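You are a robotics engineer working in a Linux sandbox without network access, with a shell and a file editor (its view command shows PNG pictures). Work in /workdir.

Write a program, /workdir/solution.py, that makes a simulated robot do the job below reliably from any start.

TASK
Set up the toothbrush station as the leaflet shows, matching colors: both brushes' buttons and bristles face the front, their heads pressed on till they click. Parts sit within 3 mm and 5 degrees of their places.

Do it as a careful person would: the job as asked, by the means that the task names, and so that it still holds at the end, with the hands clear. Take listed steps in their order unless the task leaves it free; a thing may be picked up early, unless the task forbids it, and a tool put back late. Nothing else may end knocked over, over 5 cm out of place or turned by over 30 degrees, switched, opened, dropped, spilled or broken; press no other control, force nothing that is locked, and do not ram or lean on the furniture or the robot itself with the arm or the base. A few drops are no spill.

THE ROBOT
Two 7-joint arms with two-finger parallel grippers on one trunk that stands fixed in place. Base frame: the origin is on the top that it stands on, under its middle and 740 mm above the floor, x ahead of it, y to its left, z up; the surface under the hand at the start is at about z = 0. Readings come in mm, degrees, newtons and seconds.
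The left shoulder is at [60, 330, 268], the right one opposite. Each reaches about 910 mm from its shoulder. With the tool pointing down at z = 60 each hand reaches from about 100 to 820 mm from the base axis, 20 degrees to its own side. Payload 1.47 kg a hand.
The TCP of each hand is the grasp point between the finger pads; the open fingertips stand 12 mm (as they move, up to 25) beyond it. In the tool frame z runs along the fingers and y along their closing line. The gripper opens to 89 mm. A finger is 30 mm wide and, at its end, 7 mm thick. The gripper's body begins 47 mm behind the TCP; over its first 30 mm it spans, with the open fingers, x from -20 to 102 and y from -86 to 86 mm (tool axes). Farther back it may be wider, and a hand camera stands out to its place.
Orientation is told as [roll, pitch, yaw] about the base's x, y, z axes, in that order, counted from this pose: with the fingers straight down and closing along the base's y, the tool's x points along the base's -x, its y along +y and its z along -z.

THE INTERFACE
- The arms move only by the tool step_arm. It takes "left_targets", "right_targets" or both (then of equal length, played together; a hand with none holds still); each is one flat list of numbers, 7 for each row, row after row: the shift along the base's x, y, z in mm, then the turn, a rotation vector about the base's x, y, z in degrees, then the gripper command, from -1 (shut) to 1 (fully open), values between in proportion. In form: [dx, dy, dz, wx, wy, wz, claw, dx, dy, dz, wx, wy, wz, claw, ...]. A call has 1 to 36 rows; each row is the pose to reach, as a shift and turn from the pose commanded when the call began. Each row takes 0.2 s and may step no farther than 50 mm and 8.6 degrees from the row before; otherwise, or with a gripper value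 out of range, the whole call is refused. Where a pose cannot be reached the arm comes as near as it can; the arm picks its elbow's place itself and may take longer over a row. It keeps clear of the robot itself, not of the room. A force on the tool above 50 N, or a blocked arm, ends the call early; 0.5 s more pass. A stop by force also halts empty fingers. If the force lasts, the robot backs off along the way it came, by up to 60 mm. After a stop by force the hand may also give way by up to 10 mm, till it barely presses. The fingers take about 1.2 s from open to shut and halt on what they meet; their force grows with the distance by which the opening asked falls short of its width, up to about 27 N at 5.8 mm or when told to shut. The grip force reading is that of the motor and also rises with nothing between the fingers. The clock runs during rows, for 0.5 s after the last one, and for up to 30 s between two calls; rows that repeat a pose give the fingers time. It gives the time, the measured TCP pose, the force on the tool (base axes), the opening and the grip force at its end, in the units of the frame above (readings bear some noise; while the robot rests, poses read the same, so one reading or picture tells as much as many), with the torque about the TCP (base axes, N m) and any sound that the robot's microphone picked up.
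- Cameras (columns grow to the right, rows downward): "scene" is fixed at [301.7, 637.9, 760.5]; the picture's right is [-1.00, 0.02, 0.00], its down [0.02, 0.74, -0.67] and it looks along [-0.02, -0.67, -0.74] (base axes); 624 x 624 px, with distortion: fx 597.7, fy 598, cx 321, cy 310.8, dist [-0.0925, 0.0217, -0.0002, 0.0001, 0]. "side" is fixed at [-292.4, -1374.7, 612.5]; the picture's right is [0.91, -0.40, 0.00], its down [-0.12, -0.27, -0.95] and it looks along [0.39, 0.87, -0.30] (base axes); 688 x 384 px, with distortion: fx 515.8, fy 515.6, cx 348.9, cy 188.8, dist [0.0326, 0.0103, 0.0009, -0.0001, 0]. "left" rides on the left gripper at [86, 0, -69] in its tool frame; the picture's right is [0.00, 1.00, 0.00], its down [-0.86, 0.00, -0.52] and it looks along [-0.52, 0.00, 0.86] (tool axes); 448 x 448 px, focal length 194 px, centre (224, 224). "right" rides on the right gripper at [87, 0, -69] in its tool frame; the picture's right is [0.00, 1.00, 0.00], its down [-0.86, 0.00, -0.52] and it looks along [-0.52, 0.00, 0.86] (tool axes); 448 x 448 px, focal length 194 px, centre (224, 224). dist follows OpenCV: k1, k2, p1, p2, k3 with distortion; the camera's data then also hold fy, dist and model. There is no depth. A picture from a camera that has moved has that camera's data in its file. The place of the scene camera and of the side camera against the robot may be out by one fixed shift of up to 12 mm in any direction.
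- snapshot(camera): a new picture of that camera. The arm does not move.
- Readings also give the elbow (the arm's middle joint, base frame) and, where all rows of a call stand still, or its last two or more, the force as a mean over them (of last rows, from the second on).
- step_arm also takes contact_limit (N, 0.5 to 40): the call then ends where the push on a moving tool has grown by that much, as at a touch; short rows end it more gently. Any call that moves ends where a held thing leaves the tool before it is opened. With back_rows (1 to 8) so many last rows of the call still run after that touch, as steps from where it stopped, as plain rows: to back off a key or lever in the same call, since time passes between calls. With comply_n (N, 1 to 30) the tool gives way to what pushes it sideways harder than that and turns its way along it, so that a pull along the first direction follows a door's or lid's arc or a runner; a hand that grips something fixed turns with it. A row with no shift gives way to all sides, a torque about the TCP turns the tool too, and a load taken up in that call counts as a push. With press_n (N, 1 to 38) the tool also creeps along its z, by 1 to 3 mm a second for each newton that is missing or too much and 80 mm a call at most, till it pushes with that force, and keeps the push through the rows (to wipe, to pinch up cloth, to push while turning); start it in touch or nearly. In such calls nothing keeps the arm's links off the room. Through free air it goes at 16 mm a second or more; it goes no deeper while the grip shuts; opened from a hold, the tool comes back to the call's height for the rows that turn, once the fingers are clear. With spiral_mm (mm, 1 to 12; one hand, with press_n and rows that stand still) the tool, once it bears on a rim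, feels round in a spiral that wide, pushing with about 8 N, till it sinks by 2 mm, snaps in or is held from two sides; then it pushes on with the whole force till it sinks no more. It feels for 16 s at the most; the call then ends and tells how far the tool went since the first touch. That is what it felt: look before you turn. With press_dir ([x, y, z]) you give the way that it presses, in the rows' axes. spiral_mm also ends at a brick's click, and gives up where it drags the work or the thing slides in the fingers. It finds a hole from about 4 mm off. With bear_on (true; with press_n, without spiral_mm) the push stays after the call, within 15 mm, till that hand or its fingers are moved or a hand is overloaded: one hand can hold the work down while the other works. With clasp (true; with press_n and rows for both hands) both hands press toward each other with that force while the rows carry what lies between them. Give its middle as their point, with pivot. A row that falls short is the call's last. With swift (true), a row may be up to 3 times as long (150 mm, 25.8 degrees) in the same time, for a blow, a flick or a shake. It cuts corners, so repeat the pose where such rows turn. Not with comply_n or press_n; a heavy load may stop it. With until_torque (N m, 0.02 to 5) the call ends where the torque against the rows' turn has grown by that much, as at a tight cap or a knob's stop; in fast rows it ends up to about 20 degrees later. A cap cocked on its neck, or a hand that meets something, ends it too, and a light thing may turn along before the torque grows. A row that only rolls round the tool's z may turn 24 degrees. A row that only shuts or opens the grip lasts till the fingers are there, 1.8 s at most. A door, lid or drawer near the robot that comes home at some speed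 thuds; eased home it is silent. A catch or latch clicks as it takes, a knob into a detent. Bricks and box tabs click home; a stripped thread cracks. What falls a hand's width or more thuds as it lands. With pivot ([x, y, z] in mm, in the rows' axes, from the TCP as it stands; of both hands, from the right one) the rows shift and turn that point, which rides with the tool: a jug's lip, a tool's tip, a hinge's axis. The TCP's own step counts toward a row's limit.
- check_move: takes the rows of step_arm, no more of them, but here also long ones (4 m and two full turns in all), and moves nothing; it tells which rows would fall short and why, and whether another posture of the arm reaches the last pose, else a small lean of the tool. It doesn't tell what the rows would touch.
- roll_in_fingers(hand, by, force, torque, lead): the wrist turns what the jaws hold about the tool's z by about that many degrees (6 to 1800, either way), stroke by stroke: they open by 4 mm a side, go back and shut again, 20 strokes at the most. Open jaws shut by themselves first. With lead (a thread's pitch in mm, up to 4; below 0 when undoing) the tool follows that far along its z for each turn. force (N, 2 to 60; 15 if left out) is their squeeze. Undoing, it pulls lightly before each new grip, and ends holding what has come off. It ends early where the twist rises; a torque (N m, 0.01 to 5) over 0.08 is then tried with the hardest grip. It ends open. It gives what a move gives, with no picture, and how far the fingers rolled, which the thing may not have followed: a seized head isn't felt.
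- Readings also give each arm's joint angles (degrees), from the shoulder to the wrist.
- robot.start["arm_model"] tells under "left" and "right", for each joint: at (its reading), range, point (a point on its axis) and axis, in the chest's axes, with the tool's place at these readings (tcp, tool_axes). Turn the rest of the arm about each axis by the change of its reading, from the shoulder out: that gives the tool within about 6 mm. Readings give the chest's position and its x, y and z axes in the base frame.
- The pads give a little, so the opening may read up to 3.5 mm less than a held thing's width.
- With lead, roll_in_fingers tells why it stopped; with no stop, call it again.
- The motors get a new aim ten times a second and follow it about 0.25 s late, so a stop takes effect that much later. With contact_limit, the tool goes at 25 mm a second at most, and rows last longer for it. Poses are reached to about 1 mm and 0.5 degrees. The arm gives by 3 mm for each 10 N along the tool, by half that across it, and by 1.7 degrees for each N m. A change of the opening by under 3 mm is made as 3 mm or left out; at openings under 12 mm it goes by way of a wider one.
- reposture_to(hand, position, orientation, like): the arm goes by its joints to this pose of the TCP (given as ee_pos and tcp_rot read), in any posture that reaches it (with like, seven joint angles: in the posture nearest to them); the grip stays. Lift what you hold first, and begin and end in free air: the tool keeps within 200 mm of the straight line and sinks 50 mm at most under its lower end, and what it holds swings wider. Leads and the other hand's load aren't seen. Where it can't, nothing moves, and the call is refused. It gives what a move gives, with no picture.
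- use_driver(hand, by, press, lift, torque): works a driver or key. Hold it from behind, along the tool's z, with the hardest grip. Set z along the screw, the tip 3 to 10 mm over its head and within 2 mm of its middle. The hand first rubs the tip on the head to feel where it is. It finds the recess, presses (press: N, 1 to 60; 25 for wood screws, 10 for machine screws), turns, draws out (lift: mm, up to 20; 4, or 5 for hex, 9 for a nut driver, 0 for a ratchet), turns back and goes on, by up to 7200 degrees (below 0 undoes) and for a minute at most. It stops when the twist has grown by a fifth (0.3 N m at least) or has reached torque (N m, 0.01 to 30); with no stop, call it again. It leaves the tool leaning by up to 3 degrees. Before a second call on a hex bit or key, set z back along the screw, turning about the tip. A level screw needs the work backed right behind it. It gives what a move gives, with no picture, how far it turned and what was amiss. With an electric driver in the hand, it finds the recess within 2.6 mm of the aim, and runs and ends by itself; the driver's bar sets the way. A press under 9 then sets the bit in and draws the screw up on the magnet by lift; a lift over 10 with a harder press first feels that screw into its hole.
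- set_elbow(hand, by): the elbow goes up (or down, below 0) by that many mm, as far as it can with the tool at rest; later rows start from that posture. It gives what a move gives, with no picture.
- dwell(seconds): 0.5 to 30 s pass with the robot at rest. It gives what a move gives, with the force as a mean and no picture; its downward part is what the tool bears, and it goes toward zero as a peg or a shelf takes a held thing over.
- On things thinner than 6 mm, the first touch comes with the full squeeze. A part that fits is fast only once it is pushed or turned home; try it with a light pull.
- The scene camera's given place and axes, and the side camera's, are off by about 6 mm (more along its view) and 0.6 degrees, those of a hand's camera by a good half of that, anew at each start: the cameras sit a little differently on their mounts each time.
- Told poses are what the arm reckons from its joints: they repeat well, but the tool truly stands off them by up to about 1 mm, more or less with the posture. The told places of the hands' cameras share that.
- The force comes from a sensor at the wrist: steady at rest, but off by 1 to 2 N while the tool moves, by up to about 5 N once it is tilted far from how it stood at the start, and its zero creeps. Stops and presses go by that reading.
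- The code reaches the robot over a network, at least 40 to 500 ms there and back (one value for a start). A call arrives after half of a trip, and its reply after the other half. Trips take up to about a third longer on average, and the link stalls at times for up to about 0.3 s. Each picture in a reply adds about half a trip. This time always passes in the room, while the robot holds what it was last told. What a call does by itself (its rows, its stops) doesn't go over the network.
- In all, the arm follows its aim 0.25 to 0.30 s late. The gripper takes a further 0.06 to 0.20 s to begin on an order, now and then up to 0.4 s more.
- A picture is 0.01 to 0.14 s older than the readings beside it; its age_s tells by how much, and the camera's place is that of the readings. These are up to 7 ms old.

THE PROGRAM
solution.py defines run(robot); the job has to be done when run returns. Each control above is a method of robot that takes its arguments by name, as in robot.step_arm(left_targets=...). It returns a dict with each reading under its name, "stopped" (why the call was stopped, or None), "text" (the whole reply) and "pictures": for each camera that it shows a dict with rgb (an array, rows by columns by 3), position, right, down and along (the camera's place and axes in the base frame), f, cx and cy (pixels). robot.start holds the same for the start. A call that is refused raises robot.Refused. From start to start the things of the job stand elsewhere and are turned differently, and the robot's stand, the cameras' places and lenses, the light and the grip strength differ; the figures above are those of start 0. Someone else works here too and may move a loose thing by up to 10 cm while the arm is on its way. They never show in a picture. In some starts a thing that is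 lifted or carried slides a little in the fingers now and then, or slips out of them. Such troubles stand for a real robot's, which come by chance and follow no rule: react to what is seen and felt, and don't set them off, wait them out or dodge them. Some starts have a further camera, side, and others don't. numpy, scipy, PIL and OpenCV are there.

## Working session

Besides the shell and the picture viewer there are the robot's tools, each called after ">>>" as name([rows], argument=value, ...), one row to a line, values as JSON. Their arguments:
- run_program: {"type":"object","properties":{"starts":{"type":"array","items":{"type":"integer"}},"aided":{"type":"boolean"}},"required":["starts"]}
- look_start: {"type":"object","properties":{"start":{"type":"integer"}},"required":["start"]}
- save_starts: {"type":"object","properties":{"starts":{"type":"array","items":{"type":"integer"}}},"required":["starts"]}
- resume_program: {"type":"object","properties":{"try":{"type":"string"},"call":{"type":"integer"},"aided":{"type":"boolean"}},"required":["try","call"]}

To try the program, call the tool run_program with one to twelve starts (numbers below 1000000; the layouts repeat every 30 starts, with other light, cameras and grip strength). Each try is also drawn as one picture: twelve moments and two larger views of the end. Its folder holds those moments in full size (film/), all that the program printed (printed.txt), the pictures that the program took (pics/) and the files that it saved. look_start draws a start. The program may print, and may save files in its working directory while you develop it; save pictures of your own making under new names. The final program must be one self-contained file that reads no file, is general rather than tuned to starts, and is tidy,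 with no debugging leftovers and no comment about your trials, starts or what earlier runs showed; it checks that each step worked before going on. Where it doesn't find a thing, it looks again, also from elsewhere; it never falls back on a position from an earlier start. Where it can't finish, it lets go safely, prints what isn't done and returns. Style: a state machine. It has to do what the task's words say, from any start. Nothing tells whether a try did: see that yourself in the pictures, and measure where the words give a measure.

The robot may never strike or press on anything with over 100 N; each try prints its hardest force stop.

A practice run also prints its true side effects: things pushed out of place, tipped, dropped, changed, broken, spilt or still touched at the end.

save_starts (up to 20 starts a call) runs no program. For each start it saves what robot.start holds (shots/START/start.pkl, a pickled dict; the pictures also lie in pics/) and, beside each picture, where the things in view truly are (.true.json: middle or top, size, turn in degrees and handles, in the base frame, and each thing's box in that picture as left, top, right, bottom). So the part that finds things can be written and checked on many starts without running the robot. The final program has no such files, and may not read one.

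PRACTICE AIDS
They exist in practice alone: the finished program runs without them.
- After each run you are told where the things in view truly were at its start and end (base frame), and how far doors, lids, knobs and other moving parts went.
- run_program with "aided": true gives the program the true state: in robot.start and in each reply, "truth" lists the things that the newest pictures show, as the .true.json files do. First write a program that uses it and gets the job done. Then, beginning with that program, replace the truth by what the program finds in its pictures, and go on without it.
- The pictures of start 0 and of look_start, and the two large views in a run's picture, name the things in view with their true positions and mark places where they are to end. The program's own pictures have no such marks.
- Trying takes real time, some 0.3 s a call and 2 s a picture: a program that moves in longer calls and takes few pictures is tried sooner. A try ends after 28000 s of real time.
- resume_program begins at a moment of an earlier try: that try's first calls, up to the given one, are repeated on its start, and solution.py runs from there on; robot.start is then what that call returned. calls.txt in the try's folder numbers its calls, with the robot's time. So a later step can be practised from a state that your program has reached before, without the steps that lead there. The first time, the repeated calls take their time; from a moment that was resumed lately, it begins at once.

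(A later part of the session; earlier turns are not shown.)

```bash
cd /workdir; cat src/d_scene.py
```

```text
# ---------------------------------------------------------------------- where things are

# How far a held part may be off in the tool frame: as it was gripped, and after sliding between the pads.
GRIPPED = (1, 0.3, 0.7, 0.7, 2.5, 3)
SLID = (4, 0.3, 6, 0.7, 8, 5)
# How far the base, and a part that stands in its seat, may be from where they were seen last.
STEADY = (0.7, 0.7, 0.4, 0.05, 0.05, 0.2)
SEATED = (2, 2, 0.5, 1, 1, 4)
# How well a button or bristles have to show to count as seen.
PLAIN_MARK = 0.08

# How far a part is from its seat: short of it along the way in, beside that way, leaning and spun.
Offset = namedtuple("Offset", "short beside lean spun")


class Scene:
    """The board, the base and the parts, each with its pose once it has been found."""

    def __init__(self):
        self.board, self.base = make_board(), make_base()
        self.parts = make_parts(self.base)
        self.last_seen, self.alarms, self.walls, self.pegs = {}, [], [], []

    def known(self, *but):
        return [t for t in (self.board, self.base, *self.parts) if t.pose is not None and t not in but]

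    def missing(self):
        """The things to be looked for, the largest first."""
        largest_first = self.base, *sorted(self.parts, key=lambda part: -part.key.radius)
        return [thing for thing in largest_first if thing.pose is None]

    def unknown_height(self):
        """How high the things reach whose places are not known."""
        adrift = [part.pose[2, 3] + part.high[2] for part in self.parts if part.placed and self.base.pose is None]
        return max([0] + adrift + [STANDING + thing.high[2] for thing in self.missing()])

    def floor(self, point):
        """The height of what a thing at this place stands on."""
        if self.base.pose is not None and (abs(apply(inverse(self.base.pose), point)[:2]) < (50, 130)).all():
            return self.base.pose[2, 3] + BASE_TOP
        return BOARD_TOP * (abs(apply(inverse(self.board.pose), point)[:2]) < BOARD_HALF).all()

    def seat_pose(self, part):
        """Where a part belongs, facing the base's front."""
        return pose(apply(part.seat.on.pose, part.seat.at)) @ pose(-self.base.pose[:3, 3]) @ self.base.pose

    def best_pose(self, thing):
        """Where a thing is. A seat holds its part more exactly than a picture can measure it."""
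        seated = thing.placed and self.base.pose is not None and thing.seat.on.pose is not None
        return self.seat_pose(thing) if seated else thing.pose

    def offset(self, part, place):
        local = inverse(self.seat_pose(part)) @ place
        short = -local[:3, 3] @ part.seat.way
        return Offset(short, np.linalg.norm(local[:3, 3] + short * part.seat.way), lean(local),
                      abs(lean_and_yaw(local)[1]) * part.faced)

    def is_engaged(self, part):
        """Whether a part has begun to enter its seat."""
        if part.seat.on.pose is None or self.base.pose is None:
            return False
        off = self.offset(part, part.pose)
        return -4 < off.short < part.seat.length - 2 and off.beside < 5 and off.lean < 7

    def stage_pose(self, part):
        """Where a part that slides in is first laid on the board, before its slot."""
        return self.seat_pose(part) @ pose(-part.seat.way * part.seat.hover - Z * part.seat.at[2])

    def is_staged(self, part):
        if not part.slides or self.base.pose is None:
            return False
        return distance(part.pose, self.stage_pose(part)) < 9 and angle_between(part.pose, self.stage_pose(part)) < 6

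    def is_in_place(self, part, slack=0.0):
        if not self.is_engaged(part) or part.clicks and not part.clicked:
            return False
        off = self.offset(part, part.pose)
        return max(abs(off.short), off.beside) < 3 + slack and max(off.lean, off.spun) < 3.5 + slack + 3 * part.clicks

    def is_bare(self, part):
        """Whether a part is not under the cover."""
        covers = [t for t in self.known(part) if t.see_through]
        return all(np.linalg.norm((cover.centre - part.centre)[:2]) > 25 for cover in covers)

    def forget(self, thing):
        """Drops a thing's pose. Parts that are seated keep theirs, and follow once the base is found again."""
        self.last_seen[thing] = thing.pose
        thing.pose, thing.holder, thing.placed, thing.pivot = None, None, False, thing.middle

    def carry_along(self, before):
        """Moves the seated parts as the base has moved from this pose."""
        for part in self.parts:
            if part.placed:
                part.pose = self.base.pose @ inverse(before) @ part.pose

    def find_board(self, views):
        self.board.pose, evidence = pose((350, 0, BOARD_TOP)), Evidence(views, [])
        for spread in (90, 40):
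            evidence.climb(self.board, (spread, spread, 0, 0, 0, spread / 20), 6)
        if fit({self.board: LEVEL}, views, [self.board], reaches=(12, 8, 5, 3))[self.board].share < 0.15:
            self.board.pose = None

    def calibrate(self, views, things, reaches):
        """Fits the cameras' mounts together with these things."""
        cameras = list({view.camera: None for view in views})
        doubts = {thing: LEVEL if lean(thing.pose) < 1 else ANYHOW for thing in things}
        fit(doubts, views, self.known(), cameras, reaches)
        self.refine(self.board, views, LEVEL, (6, 3))
        self.walls = make_walls(self.board)

    def refine(self, thing, views, doubt, reaches=(5, 3, 1.5)):
        """Fits one thing and says how well it matches, leaving the views as they were."""
        sways = [view.sway for view in views]
        match = fit({thing: doubt}, views, self.known(), reaches=reaches)[thing]
        for view, sway in zip(views, sways):
            view.sway = sway
        return match

    def settle(self, thing, views, floor):
        """Fits a guess at a thing's pose and gives its match.

        What nearly stands is taken to stand, and what dips into its floor is taken to rest on it.
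        """
        if thing is not self.base and (len(views) > 2 or lean(thing.pose) > 1 or thing.lit):
            match = self.refine(thing, views, ANYHOW, (6, 4, 3, 2))
            rise = np.radians(lean(thing.pose)) * np.ptp(thing.corners[:, :2], axis=0).max()
            dip = self.floor(thing.centre) - apply(thing.pose, thing.corners)[:, 2].min()
            if rise < 3.5 and abs(thing.pose[2, 3] - floor) < 5:
                level = pose((*thing.centre[:2], floor), Z * lean_and_yaw(thing.pose)[1])
                thing.pose = level @ pose(-thing.middle * (1, 1, 0))
            elif 1 < dip < 6:
                thing.pose = raised(thing.pose, dip)
            else:
                return match
        return self.refine(thing, views, LEVEL, (6, 3, 1.5))

    def is_possible(self, thing):
        """Whether a part keeps out of the table, the board and the base's body, or the base has kept its heading."""
        if thing is self.base:
            return angle_between(thing.pose, self.last_seen.get(thing, thing.pose)) < 90
        points = apply(thing.pose, thing.cloud())
        rooms = [wall.room(points) for wall in self.walls[:2]]
        if self.base.pose is not None and not thing.slides:
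            rooms.append(self.base.bulk.room(apply(inverse(self.base.pose), points)))
        return np.min(rooms) > -6

    def guesses(self, thing, evidence, area):
        """Batches of guesses at a thing's pose, each with its floor: standing first, then in every way it can rest.

        A thing that a view has failed to show may also still be where it was.
        """
        top = BOARD_TOP + BASE_TOP
        unmoved = [(place[2, 3], place) for other, place, _ in self.alarms if other is thing][-1:]
        rests = [[(STANDING, 0)], [(BOARD_TOP, 90), (BOARD_TOP, 180), (0, 0), (0, 90), (top, 0), (top, 90)]]
        for height in (STANDING / 2, STANDING, 0) if thing.lit else ():
            yield [(STANDING, guess) for guess in evidence.line_guesses(thing, area, height, 3)]
        for ways in rests if thing.seat else rests[:1]:
            found = [(score, floor, guess) for floor, tilt in ways
                     for score, guess in evidence.colour_guesses(thing, area, floor, tilt, 2)]
            if thing.seat and thing.seat.on.pose is not None and self.base.pose is not None:
                seat = self.seat_pose(thing)
                found += [(np.inf, seat[2, 3], seat)] * int(evidence.of_poses(thing, seat[None])[0][0] > 0)
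            found = sorted(found, key=lambda guess: -guess[0])[:len(ways) // 2 + 2]
            lying = [(floor, guess) for _, floor, guess in found if thing.mark and lean(guess) > 45]
            found += [(0, floor, thing.reversed) for floor, thing.pose in lying[:2]]
            yield [(floor, evidence.improved(thing, guess)) for _, floor, guess in found] + unmoved

    def area(self, near):
        """The corners of where a hand could take a thing, on the board and before it: all, or near one place."""
        low, high = self.board.centre[:2] - BOARD_HALF - (135, 15), self.board.centre[:2] + BOARD_HALF + 15
        if near is None:
            return low, high
        return np.clip(np.clip(near[:2], low, high) + [[-200], [200]], low, high)

    def locate(self, thing, views, near=None, wary=False):
        """Looks for a thing and says whether it was found. When wary, a leaning pose has to match well."""
        area, evidence = self.area(near), Evidence(views, self.known(thing))
        best, found = (0.75 if wary else 0.68) - 0.2 * thing.see_through, None
        for batch in self.guesses(thing, evidence, area):
            for floor, thing.pose in batch:
                match = self.settle(thing, views, floor)
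                score = match.share + evidence.agreement(thing)
                share, length = (0.62, 100) if wary and lean(thing.pose) > 1 else (0.42, 40)
                inside = np.allclose(np.clip(thing.centre[:2], *area), thing.centre[:2], atol=30)
                matches = match.share > share and match.length > length
                if inside and matches and score > best and self.is_possible(thing):
                    best, found = score, thing.pose
            if best > 0.9:
                break
        thing.pose = found
        if found is None:
            return False
        if thing.mark:
            thing.mark_seen = evidence.face(thing, 0.06) > PLAIN_MARK
        elif thing.tapered and (lean(found) > 45 or thing in self.last_seen):
            self.best_fit(thing, views, ANYHOW if 1 < lean(found) < 179 else LEVEL, thing.reversed)
        elif thing.sand is not None and lean(found) > 120:
            thing.pose = thing.reversed
        elif thing.sand is not None and lean(found) > 60:
            evidence.right_end(thing)
        if not thing.faced:
            tilt, way = lean(thing.pose), np.degrees(np.arctan2(thing.pose[1, 2], thing.pose[0, 2]))
            thing.pose = pose(thing.pose[:3, 3]) @ spin(Z, way * (tilt > 1)) @ spin(Y, tilt)
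        if thing.seat:
            thing.placed = self.is_in_place(thing, 1.5)
        elif thing in self.last_seen:
            self.carry_along(self.last_seen[thing])
        return True

    def best_fit(self, thing, views, doubt, *others):
        """Fits a thing from its pose and from these others, searching narrowly and widely, and keeps the best."""
        tries = []
        for thing.pose, reaches in itertools.product((thing.pose, *others), ((2.5, 1.5), (7, 4, 2.5, 1.5))):
            tries.append((self.refine(thing, views, doubt, reaches), thing.pose))
        match, thing.pose = max(tries, key=lambda each: each[0].share)
        return match

    def confirm(self, thing, view, doubt):
        """Measures a thing afresh; False if the view doesn't show it where it is thought to be.

        A mark near the axis tells little of a small spin, so such a spin is believed only in part.
        """
        before, evidence = thing.pose, Evidence([view], self.known(thing))
        if thing.mark:
            self.best_fit(thing, [view], doubt)
            thing.mark_seen &= evidence.face(thing, 0.06) > -PLAIN_MARK / 2
        others = [thing.reversed] if thing.tapered and lean(before) > 45 else []
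        match = self.best_fit(thing, [view], doubt, *others)
        if match.share < 0.4 / view.camera.leeway or evidence.agreement(thing) < -0.25:
            thing.pose = before
            return False
        if thing.mark:
            spun, noise = lean_and_yaw(inverse(before) @ thing.pose)[1], 40 / thing.mark.middle[0]
            thing.pose = thing.pose @ spin(Z, -spun * noise ** 2 / (spun ** 2 + noise ** 2))
        return True

    def read_mark(self, thing, views):
        """Tells which way a thing faces, and says whether its mark was seen."""
        thing.mark_seen = Evidence(views, self.known(thing)).face(thing) > PLAIN_MARK
        self.refine(thing, views, SEATED, (2.5, 1.5))
        return thing.mark_seen

    def distrust(self, thing, view):
        """Forgets a thing that a view doesn't show in its place, unless such a view has misled about it before."""
        if any(other is thing and distance(place, thing.pose) < 4 and distance(tool, view.tool) < 25
               for other, place, tool in self.alarms):
            return False
        self.alarms.append((thing, thing.pose, view.tool))
        self.forget(thing)
        return True

    def has_left(self, thing, view, evidence):
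        """Whether a view shows that a thing is no longer where it was. The base is checked the most closely."""
        if thing is not self.base and not evidence.denies(thing):
            return False
        before, leeway = thing.pose, view.camera.leeway
        match = self.best_fit(thing, [view], LEVEL)
        shifted = distance(before, thing.pose) > 3 * leeway or angle_between(before, thing.pose) > 1.5 * leeway
        thing.pose = before
        if thing is self.base:
            return match.length > 200 and match.share < 0.42 / leeway or match.length > 400 and shifted
        return match.share < 0.55

    def notice_moves(self, view):
        """Forgets each thing that a view shows to have left its place, and says whether there was one."""
        evidence = Evidence([view], self.known())
        gone = [t for t in self.known(self.board) if not t.holder and self.has_left(t, view, evidence)]
        return any([self.distrust(thing, view) for thing in gone])

    def search(self, views, near, wary):
        """Brings all up to date from views round a place: what has left, where the base is, and what was missing."""
        for view in views:
            self.notice_moves(view)
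        before = self.base.pose
        if before is not None:
            match = self.best_fit(self.base, views, LEVEL)
            if match.length < 1500 or match.share < 0.7:
                self.base.pose = before
            self.carry_along(before)
        for thing in self.missing():
            self.locate(thing, views, near, wary)

    def measure_held(self, part, hold, view):
        """Measures how a part sits in the fingers, against its seat; False if the view doesn't show it there.

        It is taken to sit as it was gripped, unless it matches clearly better as having slid.
        """
        gripped, evidence = part.pose, Evidence([view], self.known(part))
        tries, twist = [], np.r_[np.ones(5), 0.03 if hold.flat else 1]
        for spread, handicap in ((None, 0), ((4, 0, 6, 0, 6, 5), 0.25), ((10, 0, 14, 0, 30, 10), 0.35)):
            part.pose, doubt = gripped, twist * (SLID if spread else GRIPPED)
            if spread:
                evidence.climb(part, twist * spread, 6)
            match = self.refine(part, [view], doubt, (4, 2.5, 1.5))
            tries.append((match, 0.25 * evidence.agreement(part) - handicap, part.pose if spread else gripped, doubt))
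        longest = max(match.length for match, *_ in tries) + 1
        scored = [(match.share * match.length / longest + bonus, start, doubt)
                  for match, bonus, start, doubt in tries if match.share > 0.35]
        score, part.pose, doubt = max([(0, gripped, None), *scored], key=lambda each: each[0])
        if score:
            self.fit_against_seat(part, doubt, view)
        return score > 0

    def fit_against_seat(self, part, doubt, view):
        """Fits a held part and its seat together. The base keeps its pose: what it seems to be off is the hand's."""
        before = self.base.pose
        fit({part: doubt, part.seat.on: SEATED, self.base: STEADY}, [view], self.known(), reaches=(4, 2.5, 1.5))
        back, self.base.pose = before @ inverse(self.base.pose), before
        part.pose = inverse(view.tool) @ back @ view.tool @ part.pose
        if part.clicks:
            part.seat.on.pose = back @ part.seat.on.pose
```

```bash
cd /workdir; cat src/e_arms.py; cat src/f_plan.py | head -200
```

```text
# ---------------------------------------------------------------------- the arms

WIDE_OPEN = 88.8
ROWS_A_CALL = 36
BEHIND_TOOL = (0, 0, -246.8)


class Halted(Exception):
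    """A move through free air ended before its goal."""


def rows_through(start, path, stride):
    """Poses along a path, no farther apart than one row may go."""
    rows = []
    for goal in path:
        count = int(np.ceil(max(distance(start, goal) / stride, angle_between(start, goal) / 8, 1)))
        rows += [blend(start, goal, (i + 1) / count) for i in range(count)]
        start = goal
    return rows


class Arm:
    """One arm with its gripper and camera. It keeps track of the pose that is commanded: its aim."""

    def __init__(self, robot, readings, name, side):
        self.robot, self.readings, self.name, self.side = robot, readings, name, side
        self.shoulder = np.add(readings["chest position"], readings["arm_model"][name]["point"][1])
        self.camera = Camera()
        self.aim, self.opening = self.tool, self.gap

    @property
    def tool(self):
        roll, pitch, yaw = self.readings[self.name + "_tcp_rot"]
        return tool_pose(self.readings[self.name + "_ee_pos"], yaw, pitch, roll)

    @property
    def gap(self):
        return self.readings[self.name + "_finger_gap"]

    def wrist(self, tool):
        """For a tool pose: where the forearm ends, and the axis of the joint there."""
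        behind = apply(tool, BEHIND_TOOL)
        axis = unit(np.cross(tool[:3, 2], behind - self.shoulder))
        return behind + 76 * np.cross(tool[:3, 2], axis), axis

    def wrist_room(self, tool, cloud):
        """The gap between the wrist's housing and a cloud of points."""
        middle, axis = self.wrist(tool)
        along = np.clip((cloud - middle) @ axis, -60, 60)
        return np.linalg.norm(cloud - middle - along[:, None] * axis, axis=1).min(initial=np.inf) - 50

    def posture(self, tool):
        """For a tool pose: its tip, its yaw without wrapping, how far the wrist is wound, and the arm's stretch."""
        tip, yaw = lean_and_yaw(tool @ DOWN)
        x, y, _ = apply(tool, BEHIND_TOOL) - self.shoulder
        bearing = np.degrees(np.arctan2(y, x))
        winding = nearest_turn(self.side * (yaw - bearing), 165)
        return tip, bearing + self.side * winding, winding, np.linalg.norm(self.wrist(tool)[0] - self.shoulder)

    def strain(self, tool):
        """How hard a tool pose is for this arm; inf if it is out of reach."""
        tip, _, winding, stretch = self.posture(tool)
        if not 145 < stretch < 635:
            return np.inf
        return (np.linalg.norm(tip) / 8 + max(0, 12 - winding, winding - 320) / 3
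                + max(0, 200 - stretch, stretch - 480) / 15 + max(0, self.shoulder[0] - apply(tool, BEHIND_TOOL)[0]))

    def drawn_in(self, tool):
        """A tool pose, shifted level toward the shoulder if the arm would be stretched too far."""
        offset = self.wrist(tool)[0] - self.shoulder
        excess = np.hypot(*offset[:2]) - np.sqrt(max(625 ** 2 - offset[2] ** 2, 0))
        return pose(-unit(offset * (1, 1, 0)) * max(excess, 0)) @ tool

    def sweep(self, start, goal, stride, present=False):
        """Poses from start to goal, with the wrist turning the way that its range allows."""
        (tip0, yaw0, winding, _), (tip1, yaw1, _, _) = self.posture(start), self.posture(goal)
        if present:
            wound = self.readings[self.name + "_joint angles"][6] + 180
            yaw0 += self.side * (nearest_turn(winding, wound) - winding)
        count = int(max(distance(start, goal) / stride, np.linalg.norm([*tip1 - tip0, yaw1 - yaw0]) / 7.5)) + 1
        return [pose(start[:3, 3] * (1 - s) + goal[:3, 3] * s, tip0 * (1 - s) + tip1 * s)
                @ spin(Z, yaw0 * (1 - s) + yaw1 * s) @ DOWN for s in np.linspace(0, 1, count + 1)]

    def targets(self, rows):
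        """Poses as rows for the robot. A turn that passes half a circle goes on the same way round."""
        claw, turn, flat = np.clip(2 * self.opening / WIDE_OPEN - 1, -1, 1), np.zeros(3), []
        for row in rows:
            short = turn_between(self.aim, row)
            ways = short + np.outer((0, -360, 360), unit(short))
            turn = ways[np.linalg.norm(ways - turn, axis=1).argmin()]
            flat += map(float, (*(row - self.aim)[:3, 3], *turn, claw))
        return {self.name + "_targets": flat}

    def reachable(self, rows):
        """How many of these poses, one after the other, the robot expects to reach."""
        try:
            short = re.search(r"fall short\D*(\d+)", self.robot.check_move(**self.targets(rows))["text"])
        except self.robot.Refused:
            return len(rows) - 1
        return int(short[1]) - 1 if short else len(rows)

    def reaches(self, goal):
        rows = self.sweep(self.aim, goal, 50, present=True)[5::5] + [goal]
        return self.reachable(rows) == len(rows)

    def play(self, rows, **options):
        reply = self.robot.step_arm(**self.targets(rows), **options)
        self.readings.update(reply)
        self.aim = rows[-1]
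        return reply

    def move(self, path, stride=45):
        """Goes along a path through free air."""
        rows = rows_through(self.aim, path + path[-1:], stride)
        while rows:
            count = next((i for i, row in enumerate(rows[:ROWS_A_CALL]) if angle_between(self.aim, row) > 165),
                         ROWS_A_CALL)
            stopped, rows = self.play(rows[:count])["stopped"], rows[count:]
            if stopped or distance(self.aim, self.tool) > 8 or angle_between(self.aim, self.tool) > 4:
                self.aim = self.tool
                raise Halted
        self.take_stock()

    def take_stock(self):
        """With nothing pushing on the tool, it stands where it was sent."""
        self.aim = blend(self.aim, self.tool, np.clip(distance(self.aim, self.tool) / 2, 0.3, 1))

    def push(self, path, limit, stride=4):
        """Feels its way along a short path till the push has grown by limit newtons, and gives the reply."""
        start, goal = [self.aim, *path][-2:]
        way = (goal - start)[:3, 3]
        rows = rows_through(self.aim, path, max(stride, np.linalg.norm(way) / 24))
        reply = self.play(rows[:ROWS_A_CALL], contact_limit=limit)
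        if reply["stopped"]:
            on_the_way = blend(start, goal, (self.tool - start)[:3, 3] @ way / max(way @ way, 1e-6))
            self.aim = on_the_way if distance(on_the_way, self.tool) < 3 else self.tool
        elif "out of reach" in reply["text"]:
            self.aim = self.tool
        return reply

    def set_opening(self, opening):
        """Opens or shuts the fingers, after easing off any push that is left."""
        if distance(self.aim, self.tool) > 2:
            self.play([self.tool] * 2)
        self.opening = opening
        self.play([self.aim])
        if opening:
            self.take_stock()

    def lift_elbow(self):
        height = self.readings[self.name + "_elbow"][2]
        if height < 380:
            try:
                self.readings.update(self.robot.set_elbow(hand=self.name, by=480 - height))
            except self.robot.Refused:
                pass


# ---------------------------------------------------------------------- planning

PITCHES = (0, *(sign * pitch for pitch in (10, 20, 30, 45, 60, 75, 90, 105, 120, 135) for sign in (1, -1)))
STEEPEST = 62
AMPLE = 25.0
BACK_OUT = 72
CRUISE = 225
# No hold at all: the fingers are shut and push the part.
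SHUT = Hold((0, 0, 0), 0, 0, None, 0)

# Where a part is to go: its pose there, the way in and the distances of a Seat, a cost and the spins allowed.
Goal = namedtuple("Goal", "pose way length hover cost spins")


class Plan(namedtuple("Plan", "arm part hold grip opening goal spin release")):
    """How an arm takes a part and brings it to a goal.

    The grip is the tool's pose in the part's frame. The fingers are at opening before and at release after.
    A part may be given a spin on the way.
    """

    @property
    def end(self):
        return self.goal.pose @ spin(Z, self.spin) @ self.grip

    @property
    def by_sight(self):
        """Whether only the part's mark tells which way it faces in the fingers."""
        return bool(self.part.mark) and not self.hold.flat


class Shape:
    """What moves with a tool: the gripper at some opening and, as a box, a part that it holds."""

    def __init__(self, opening, part=None, held=None, hand=True):
        solids = list(gripper(round(opening))) if hand else []
        if part:
            solids.append(block(*zip(part.low, part.high), "hidden", place=held, step=50))
        self.normals, self.offsets = np.vstack([s.normals for s in solids]), np.concatenate([s.offsets for s in solids])
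        self.starts = np.cumsum([0] + [len(s.offsets) for s in solids[:-1]])
        self.points = np.vstack([points for s in solids for points in (s.corners, s.points)])
        self.low, self.high = self.points.min(0) - AMPLE, self.points.max(0) + AMPLE

    def clearance(self, tools, cloud, walls=(), enough=0.0):
        """The least gap, over these tool poses, to a cloud of points and to walls. It gives up below enough."""
        least = AMPLE
        for tool in tools:
            local = apply(inverse(tool), cloud)
            local = local[((local > self.low) & (local < self.high)).all(1)]
            if len(local):
                least = min(least, np.maximum.reduceat(local @ self.normals.T - self.offsets, self.starts, 1).min())
            points = apply(tool, self.points)
            least = min([least] + [wall.room(points).min() for wall in walls])
            if least < enough:
                break
        return least


bare_hand = lru_cache(None)(Shape)


@lru_cache(None)
def grips(part):
    """Each way to hold a part: the hold, the tool's pose in the part's frame and a cost."""
    return [(hold, backed(pose(hold.at) @ spin(Z, yaw) @ spin(Y, pitch) @ DOWN, tip_reach(hold.width) - hold.depth),
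             hold.cost + abs(nearest_turn(2 * yaw)) / 40 * part.faced + abs(pitch) / (8 if pitch > 0 else 12))
            for hold in part.holds for yaw in hold.yaws or range(0, 360, 15) for pitch in PITCHES]


def bite(part, grip, opening):
    """How far the fingertips go past the part's nearest point."""
    return tip_reach(opening) - apply(inverse(grip), part.corners)[:, 2].min()


def look_distance(part, grip, opening):
    """From how far back the hand looks at a part before it takes it."""
    return max(75, bite(part, grip, opening) + 45)


def fingerprint(tool):
    return tuple(np.round(tool[:3] * (8, 8, 8, 0.2) + 0.01).flat)


def crowding(clearance):
    return max(0, 9 - clearance)


class Planner:
    """Chooses grips and paths that keep clear of all that is known."""

    def __init__(self, scene, arms, make_way):
        self.scene, self.arms, self.make_way = scene, arms, make_way
        self.failures, self.out_of_reach = Counter(), set()

    def cloud(self, things):
        scene = self.scene
        clouds = [apply(scene.best_pose(t), t.cloud()) for t in things if t is not scene.board and not t.holder]
        pegs = [peg + Z * z for peg in scene.pegs for z in range(0, 15, 3)]
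        return np.vstack([np.zeros((0, 3)), *clouds, *pegs])

    @cached_property
    def posts(self):
        """The arms' own feet and the mast between them, drawn large: near them the robot may not reach a pose."""
        posts = [lathe([(0, 72), (330, 72)], "hidden", pose(arm.shoulder * (1, 1, 0)), 12) for arm in self.arms]
        return posts + [block((-60, 100), (-45, 45), (0, 130), "hidden", step=500)]

    def shape(self, arm):
        held = next((part for part in self.scene.parts if part.holder is arm), None)
        return Shape(max(arm.gap, arm.opening), held, held and held.pose)

    def clear_above(self, arm, tool):
        """The lowest pose from this one up that the arm reaches and that is well clear of all, or None."""
        shape, cloud, walls = self.shape(arm), self.cloud(self.scene.known()), self.scene.walls
        higher = (raised(tool, by) for by in range(0, 200, 20))
        return next((t for t in higher if arm.strain(t) < 20 and shape.clearance([t], cloud, walls) > 22), None)

    def route(self, arm, goal, lowest, stride):
        """A path from where the arm is: up, across at the lowest height that is clear, and down to the goal."""
        shape = self.shape(arm)
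        cloud, sweep, best = self.cloud(self.scene.known()), arm.sweep(arm.aim, goal, stride, present=True), None
        lowest = max(lowest, min(arm.aim[2, 3], goal[2, 3]), self.scene.unknown_height() + 45)
        for height in np.arange(lowest, 460, 15):
            path = [arm.drawn_in(raised(tool, max(0, height - tool[2, 3]))) for tool in sweep]
            clearance = shape.clearance(path, cloud, self.scene.walls, best[0] if best else 0)
            if best is None or clearance > best[0]:
                best = clearance if np.isfinite([arm.strain(tool) for tool in path]).all() else min(clearance, 5), path
            if best[0] > 20:
                break
        path = best[1] if best else sweep
        up = raised(arm.aim, min(stride - 1, (path[0] - arm.aim)[2, 3]))
        down = raised(goal, min(stride - 1, (path[-1] - goal)[2, 3]))
        return [up, path[0], *path, path[-1], down, goal]

    def seat_goals(self, part):
        seat = part.seat
        way = self.scene.base.pose[:3, :3] @ seat.way
        spins = [0] if part.faced else range(0, 360, 15)
        return [Goal(raised(self.scene.seat_pose(part), seat.lift), way, seat.length, seat.hover, 0, spins)]

    def stage_goals(self, part):
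        return [Goal(self.scene.stage_pose(part), -Z, 0, 20, 0, [0])]

    def free_goals(self, part, near, turn=SAME, shunned=()):
        """Free places on the board to set a part down, turned like this and away from the shunned points."""
        grid = np.array([(x, y, 0) for x in range(-120, 121, 20) for y in range(-340, 341, 20)])
        spots = apply(self.scene.board.pose, grid)
        lane = apply(self.scene.base.pose, [(x, y, 0) for x in (-90, -130) for y in (-50, 0, 50)])
        taken = np.vstack([self.cloud(self.scene.known(part))[::5], lane])[:, :2]
        size = np.ptp(apply(turn, part.corners)[:, :2], axis=0).max()
        room = np.linalg.norm(spots[:, None, :2] - taken, axis=2).min(1) - size / 2
        costs = np.where(room > 25, np.maximum(0, 70 - room) / 3 + np.linalg.norm(spots - near, axis=1) / 40, np.inf)
        for point in shunned:
            costs[np.linalg.norm((spots - point)[:, :2], axis=1) < 140] = np.inf
        rest = pose((*-apply(turn, part.middle)[:2], 0.5 - apply(turn, part.corners)[:, 2].min())) @ turn
        goals, spins = [], [0] if lean(turn) else range(0, 360, 30)
        while len(goals) < 4 and np.isfinite(costs).any():
            best = costs.argmin()
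            goals.append(Goal(pose(spots[best]) @ rest, -Z, 0, 25, costs[best], spins))
            costs[np.linalg.norm(spots - spots[best], axis=1) < 70] = np.inf
        return goals

    def lying_goals(self, part, near):
        """Free places and ways to lay a part down from which it can then be stood up."""
        place = part.holder.tool @ part.pose if part.holder else part.pose
        roll = np.degrees(np.arctan2(place[2, 1], -place[2, 0])) * (45 < lean(place) < 135) * part.faced
        turns = [spin(Z, way) @ spin(Y, 90) @ spin(Z, roll) for way in (180, 135, 225, 90, 270)]
        return [goal for turn in turns for goal in self.free_goals(part, near, turn)
                if (distance(goal.pose, place) > 40 or angle_between(goal.pose, place) > 30)
                and self.can_stand_up(part, goal.pose)]

    def can_stand_up(self, part, place):
        """Whether an arm has room to take a part at this pose from its top end."""
        kept, part.pose = part.pose, place
        cloud = self.cloud(self.scene.known(part))
        from_top = [(cost, plan) for cost, plan in self.takings(part) if plan.grip[2, 2] < -0.6 and cost < 70]
        found = any(list(self.openings(plan, cloud)) for _, plan in sorted(from_top, key=lambda way: way[0])[:6])
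        part.pose = kept
        return found

    def takings(self, part):
        """Each way for an arm to come at a part as it rests, with a cost."""
        floor = self.scene.floor(part.centre)
        for hold, grip, cost in grips(part):
            tool = part.pose @ grip
            if tool[2, 2] > -np.cos(np.radians(STEEPEST)) or abs(tool[2, 1]) > 0.3:
                continue
            tips = [(x, y * (hold.width / 2 + 14), tip_reach(hold.width)) for x in (-15, 15) for y in (-1, 1)]
            lowest, height = apply(tool, tips)[:, 2].min(), apply(part.pose, hold.at)[2]
            if lowest < floor + 2.5:
                tool, lowest = raised(tool, floor + 2.5 - lowest), floor + 2.5
            lever = abs(hold.at[2] - part.middle[2]) * np.sin(np.radians(lean(part.pose)))
            if lowest < height - 2:
                for arm in self.arms:
                    total = cost + 0.3 * lever + 30 * abs(tool[2, 1])
                    total += self.failures[part, arm, hold] + self.failures[part, arm] + 12 * arm.camera.is_dazzled
                    total += arm.strain(tool) + max(0, -arm.side * tool[1, 3]) / 40
                    total += abs(arm.posture(tool)[1] - arm.posture(arm.aim)[1]) / 200
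                    yield total, Plan(arm, part, hold, inverse(part.pose) @ tool, *[None] * 4)
```

```bash
cd /workdir; cat src/f_plan.py | tail -n +201
```

```text
    def openings(self, plan, cloud):
        """The taking with the opening that keeps best clear of all else, if one does."""
        tool, options = plan.part.pose @ plan.grip, []
        squeeze = 5 - bare_hand(round(plan.hold.width)).clearance([tool], cloud[:0], self.posts)
        margins = [(16, 0), (9, 3)] + [(5, 12)] * (lean(plan.part.pose) > 45)
        for margin, cost in margins if squeeze < 32 and plan.arm.wrist_room(tool, cloud) > 0 else ():
            opening = min(plan.hold.width + margin, WIDE_OPEN)
            way = [backed(tool, by) for by in np.arange(0, look_distance(plan.part, plan.grip, opening), 12)]
            clearance = bare_hand(round(opening)).clearance(way, cloud, enough=2.5)
            if clearance >= 2.5 and self.fits(plan, opening, way):
                options.append((cost + crowding(clearance) + max(0, squeeze) / 2, plan._replace(opening=opening)))
        lift = [raised(tool, by) for by in range(0, 200, 20)]
        if options and bare_hand(round(plan.hold.width)).clearance(lift, cloud, enough=2) >= 2:
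            yield min(options, key=lambda option: option[0])

    def fits(self, plan, opening, way):
        """Whether the open hand passes the part itself and the walls."""
        own = apply(plan.part.pose, plan.part.cloud())
        return bare_hand(round(opening)).clearance(way[:1], own, self.scene.walls, 1) >= 1

    def bringings(self, plan, goals):
        """The plan with each goal and each spin that the part may have there, with a cost.

        A round part with a mark is seated only from a grip in which the camera sees the mark.
        """
        part, arm = plan.part, plan.arm
        if plan.by_sight and plan.grip[0, 0] > -0.3:
            goals = [goal for goal in goals if not goal.length]
        start = arm.posture(arm.aim if part.holder else part.pose @ plan.grip)[1]
        for goal in goals:
            for angle in goal.spins:
                tool = goal.pose @ spin(Z, angle) @ plan.grip
                if tool[2, 2] < -np.cos(np.radians(STEEPEST)):
                    yaw = arm.posture(tool)[1]
                    facing = abs(nearest_turn(angle if part.faced else yaw)) / 45
                    cost = goal.cost + arm.strain(tool) + abs(yaw - start) / 60 + facing
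                    yield cost, plan._replace(goal=goal, spin=angle)

    def releases(self, plan, cloud):
        """The plan with the way of letting go that keeps best clear of all else, if one does.

        A part that is laid down may be let go just above the board.
        """
        goal, width, walls = plan.goal, plan.hold.width, self.scene.walls
        end = raised(plan.end, 6 * (lean(goal.pose) > 45))
        way_in = [pose(-goal.way * out) @ end for out in np.arange(0, goal.hover + 20, 15)]
        way_out = [backed(end, by) for by in range(0, 80, 15)]
        own = apply(inverse(plan.grip), plan.part.cloud())
        own = apply(end, own[abs(own[:, 1]) > width / 2 + 1])
        entry = bare_hand(round(width)).clearance(way_in, cloud, walls)
        options = []
        for margin, cost in ((14, 0), (20, 1), (8, 2)) if plan.arm.wrist_room(end, cloud) > 0 and entry >= 0 else ():
            hand = bare_hand(round(width + margin))
            clearance = hand.clearance(way_out, cloud, walls)
            least = min(entry, clearance, hand.clearance(way_out, own))
            if least >= 0:
                options.append((cost + crowding(clearance) / 2 + 40 * (least < 1.5), min(width + margin, WIDE_OPEN)))
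            if least >= 1.5:
                break
        for cost, release in sorted(options)[:1]:
            yield cost, plan._replace(release=release)

    def is_in_reach(self, plan):
        """Asks the robot whether the arm can follow a plan, and remembers the end of it that can't be reached."""
        arm, part, end = plan.arm, plan.part, plan.end
        start = arm.aim if part.holder else part.pose @ plan.grip
        keys = [(arm, fingerprint(tool)) for tool in (start, end)]
        if self.out_of_reach.intersection(keys):
            return False
        self.make_way(arm)
        hover, fetch = pose(-plan.goal.way * plan.goal.hover) @ end, []
        if not part.holder:
            look = backed(start, look_distance(part, plan.grip, plan.opening))
            above = raised(look, max(0, CRUISE - look[2, 3]))
            fetch = arm.sweep(arm.aim, above, 50, present=True)[5::5] + [above, look, start, raised(start, 100)]
        rows = fetch + arm.sweep(raised(start, 100), raised(hover, 50), 50, bool(part.holder))[5::5]
        rows += [hover, end, backed(end, BACK_OUT)]
        reached = arm.reachable(rows)
        if reached < len(rows):
            self.out_of_reach.add(keys[reached >= len(fetch)])
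        return reached == len(rows)

    def plan(self, part, goals, limit, held=None):
        """The best plan that costs no more than limit, or None. With held, that plan's grip is kept."""
        cloud, order, released = self.cloud(self.scene.known(part)), itertools.count(), {}
        queue = [(cost, next(order), 0, plan) for cost, plan in self.takings(part)] if not held else [(0, -1, 1, held)]
        heapq.heapify(queue)
        self.out_of_reach.clear()
        while queue and queue[0][0] <= limit and len(self.out_of_reach) < 60:
            cost, _, stage, plan = heapq.heappop(queue)
            if stage == 0:
                onward = self.openings(plan, cloud)
            elif stage == 1:
                onward = self.bringings(plan, goals)
            elif stage == 2:
                key = fingerprint(plan.end), plan.hold
                if key not in released:
                    released[key] = [(more, done.release) for more, done in self.releases(plan, cloud)]
                onward = [(more, plan._replace(release=release)) for more, release in released[key]]
            elif self.is_in_reach(plan):
                return plan
            else:
                onward = []
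            for more, further in onward:
                heapq.heappush(queue, (cost + more, next(order), stage + 1, further))
        return None

    def slides(self, part, cloud):
        """The shifts along the board that bring a lying part, without meeting anything, to where it has room."""
        box = Shape(0, part, SAME, hand=False)
        least = min(box.clearance([part.pose], cloud, enough=-AMPLE), 0) - 1
        for heading in np.degrees(np.arctan2(part.pose[1, 2], part.pose[0, 2])) + np.arange(0, 360, 10):
            for shift in np.outer(range(10, 220, 10), spin(Z, heading)[:3, 0]):
                room = box.clearance([pose(shift) @ part.pose], cloud)
                if room > 20 and np.linalg.norm(shift) > 25:
                    if (abs(apply(inverse(self.scene.board.pose), part.centre + shift)[:2]) < BOARD_HALF - 40).all():
                        yield heading, shift
                    break
                if room < least:
                    break

    def strokes(self, part, cloud):
        """Each way for the shut fingers to push a lying part out into the open from its near end, with a cost."""
        own = apply(part.pose, part.cloud())
        floor = max(own[:, 2].min(), self.scene.floor(part.centre))
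        tips = (0, 0), (30, 0), (-30, 0), (0, 25), (0, -25)
        for heading, shift in self.slides(part, cloud):
            way = unit(shift)
            tail = own[own @ way < (own @ way).min() + 8].mean(0)
            goal = Goal(pose(shift + way * 12) @ part.pose, -Z, 0, 0, 0, [0])
            for turn, (pitch, roll), aside in itertools.product(range(0, 360, 90), tips, (0, 6, -6)):
                x, y, _ = tail - way * 25 + np.cross(Z, way) * aside
                tip = tool_pose((x, y, floor + 3.5 + abs(pitch) / 4 + abs(roll) / 8), heading + turn, pitch, roll)
                start = backed(tip, tip_reach(0))
                for arm in self.arms:
                    cost = np.linalg.norm(shift) / 10 + abs(aside) / 2 + turn % 180 / 20 + self.failures[part, arm]
                    yield cost + arm.strain(start), Plan(arm, part, SHUT, inverse(part.pose) @ start, 0, goal, 0, 40)

    def nudge(self, part):
        """The best stroke in which the hand meets nothing but the part, or None."""
        cloud, own, hand = self.cloud(self.scene.known(part)), apply(part.pose, part.cloud()), bare_hand(0)
        for cost, plan in sorted(self.strokes(part, cloud), key=lambda stroke: stroke[0]):
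            start = part.pose @ plan.grip
            if cost < 60 and hand.clearance([start], cloud) >= 2 and hand.clearance([start], own) >= 1:
                path = [blend(start, plan.end, share) for share in np.linspace(0, 1, 12)]
                path += [raised(tool, by) for tool in (start, plan.end) for by in range(20, 200, 20)]
                if (hand.clearance(path, cloud, self.scene.walls, 2) >= 2 and plan.arm.wrist_room(start, cloud) > 0
                        and self.is_in_reach(plan)):
                    return plan
        return None

    def in_the_way(self, part):
        """The loose parts that stand near a part or near its way into the seat, the nearest first."""
        seat, box = part.seat, Shape(0, part, SAME, hand=False)
        way_in = [self.scene.seat_pose(part) @ pose(-seat.way * out) for out in np.arange(0, seat.hover + 20, 15)]
        gaps = {}
        for other in self.scene.known(part, self.scene.board, self.scene.base):
            if not other.placed:
                cloud = apply(other.pose, other.cloud())
                gaps[other] = (box.clearance(way_in, cloud) - AMPLE * 0.6,
                               min(np.linalg.norm(cloud - at, axis=1).min() for at in (part.centre, way_in[0][:3, 3])))
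        return ([other for other, (gap, _) in gaps.items() if gap < 0],
                sorted((other for other, (_, gap) in gaps.items() if gap < 90), key=lambda other: gaps[other][1]))

    def next_step(self, part):
        """A plan that seats a part or, failing that, one that makes it easier: it or a neighbour is put elsewhere."""
        blocking, near = self.in_the_way(part)
        ready = not part.slides or self.scene.is_staged(part) or self.scene.is_engaged(part)
        goals = self.seat_goals(part) if ready else self.stage_goals(part)

        def aside(thing, limit=150):
            shunned = () if thing is part else (part.centre, self.scene.seat_pose(part)[:3, 3])
            return self.plan(thing, self.free_goals(thing, thing.centre, shunned=shunned), limit)

        def onward():
            plan = self.plan(part, goals, 30)
            if plan or lean(part.pose) < 20:
                return plan
            return aside(part, 85) or self.plan(part, self.lying_goals(part, part.centre), 120)

        def hinders(other):
            kept, other.pose = other.pose, None
            try:
                return onward()
            finally:
                other.pose = kept

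        def plans():
            yield from map(aside, blocking)
            yield onward()
            yield from map(aside, filter(hinders, near))
            yield self.plan(part, goals, 90)
            yield lean(part.pose) > 20 and self.nudge(part)
            yield from map(aside, near)
            yield aside(part)

        return next(filter(None, plans()), None)
```

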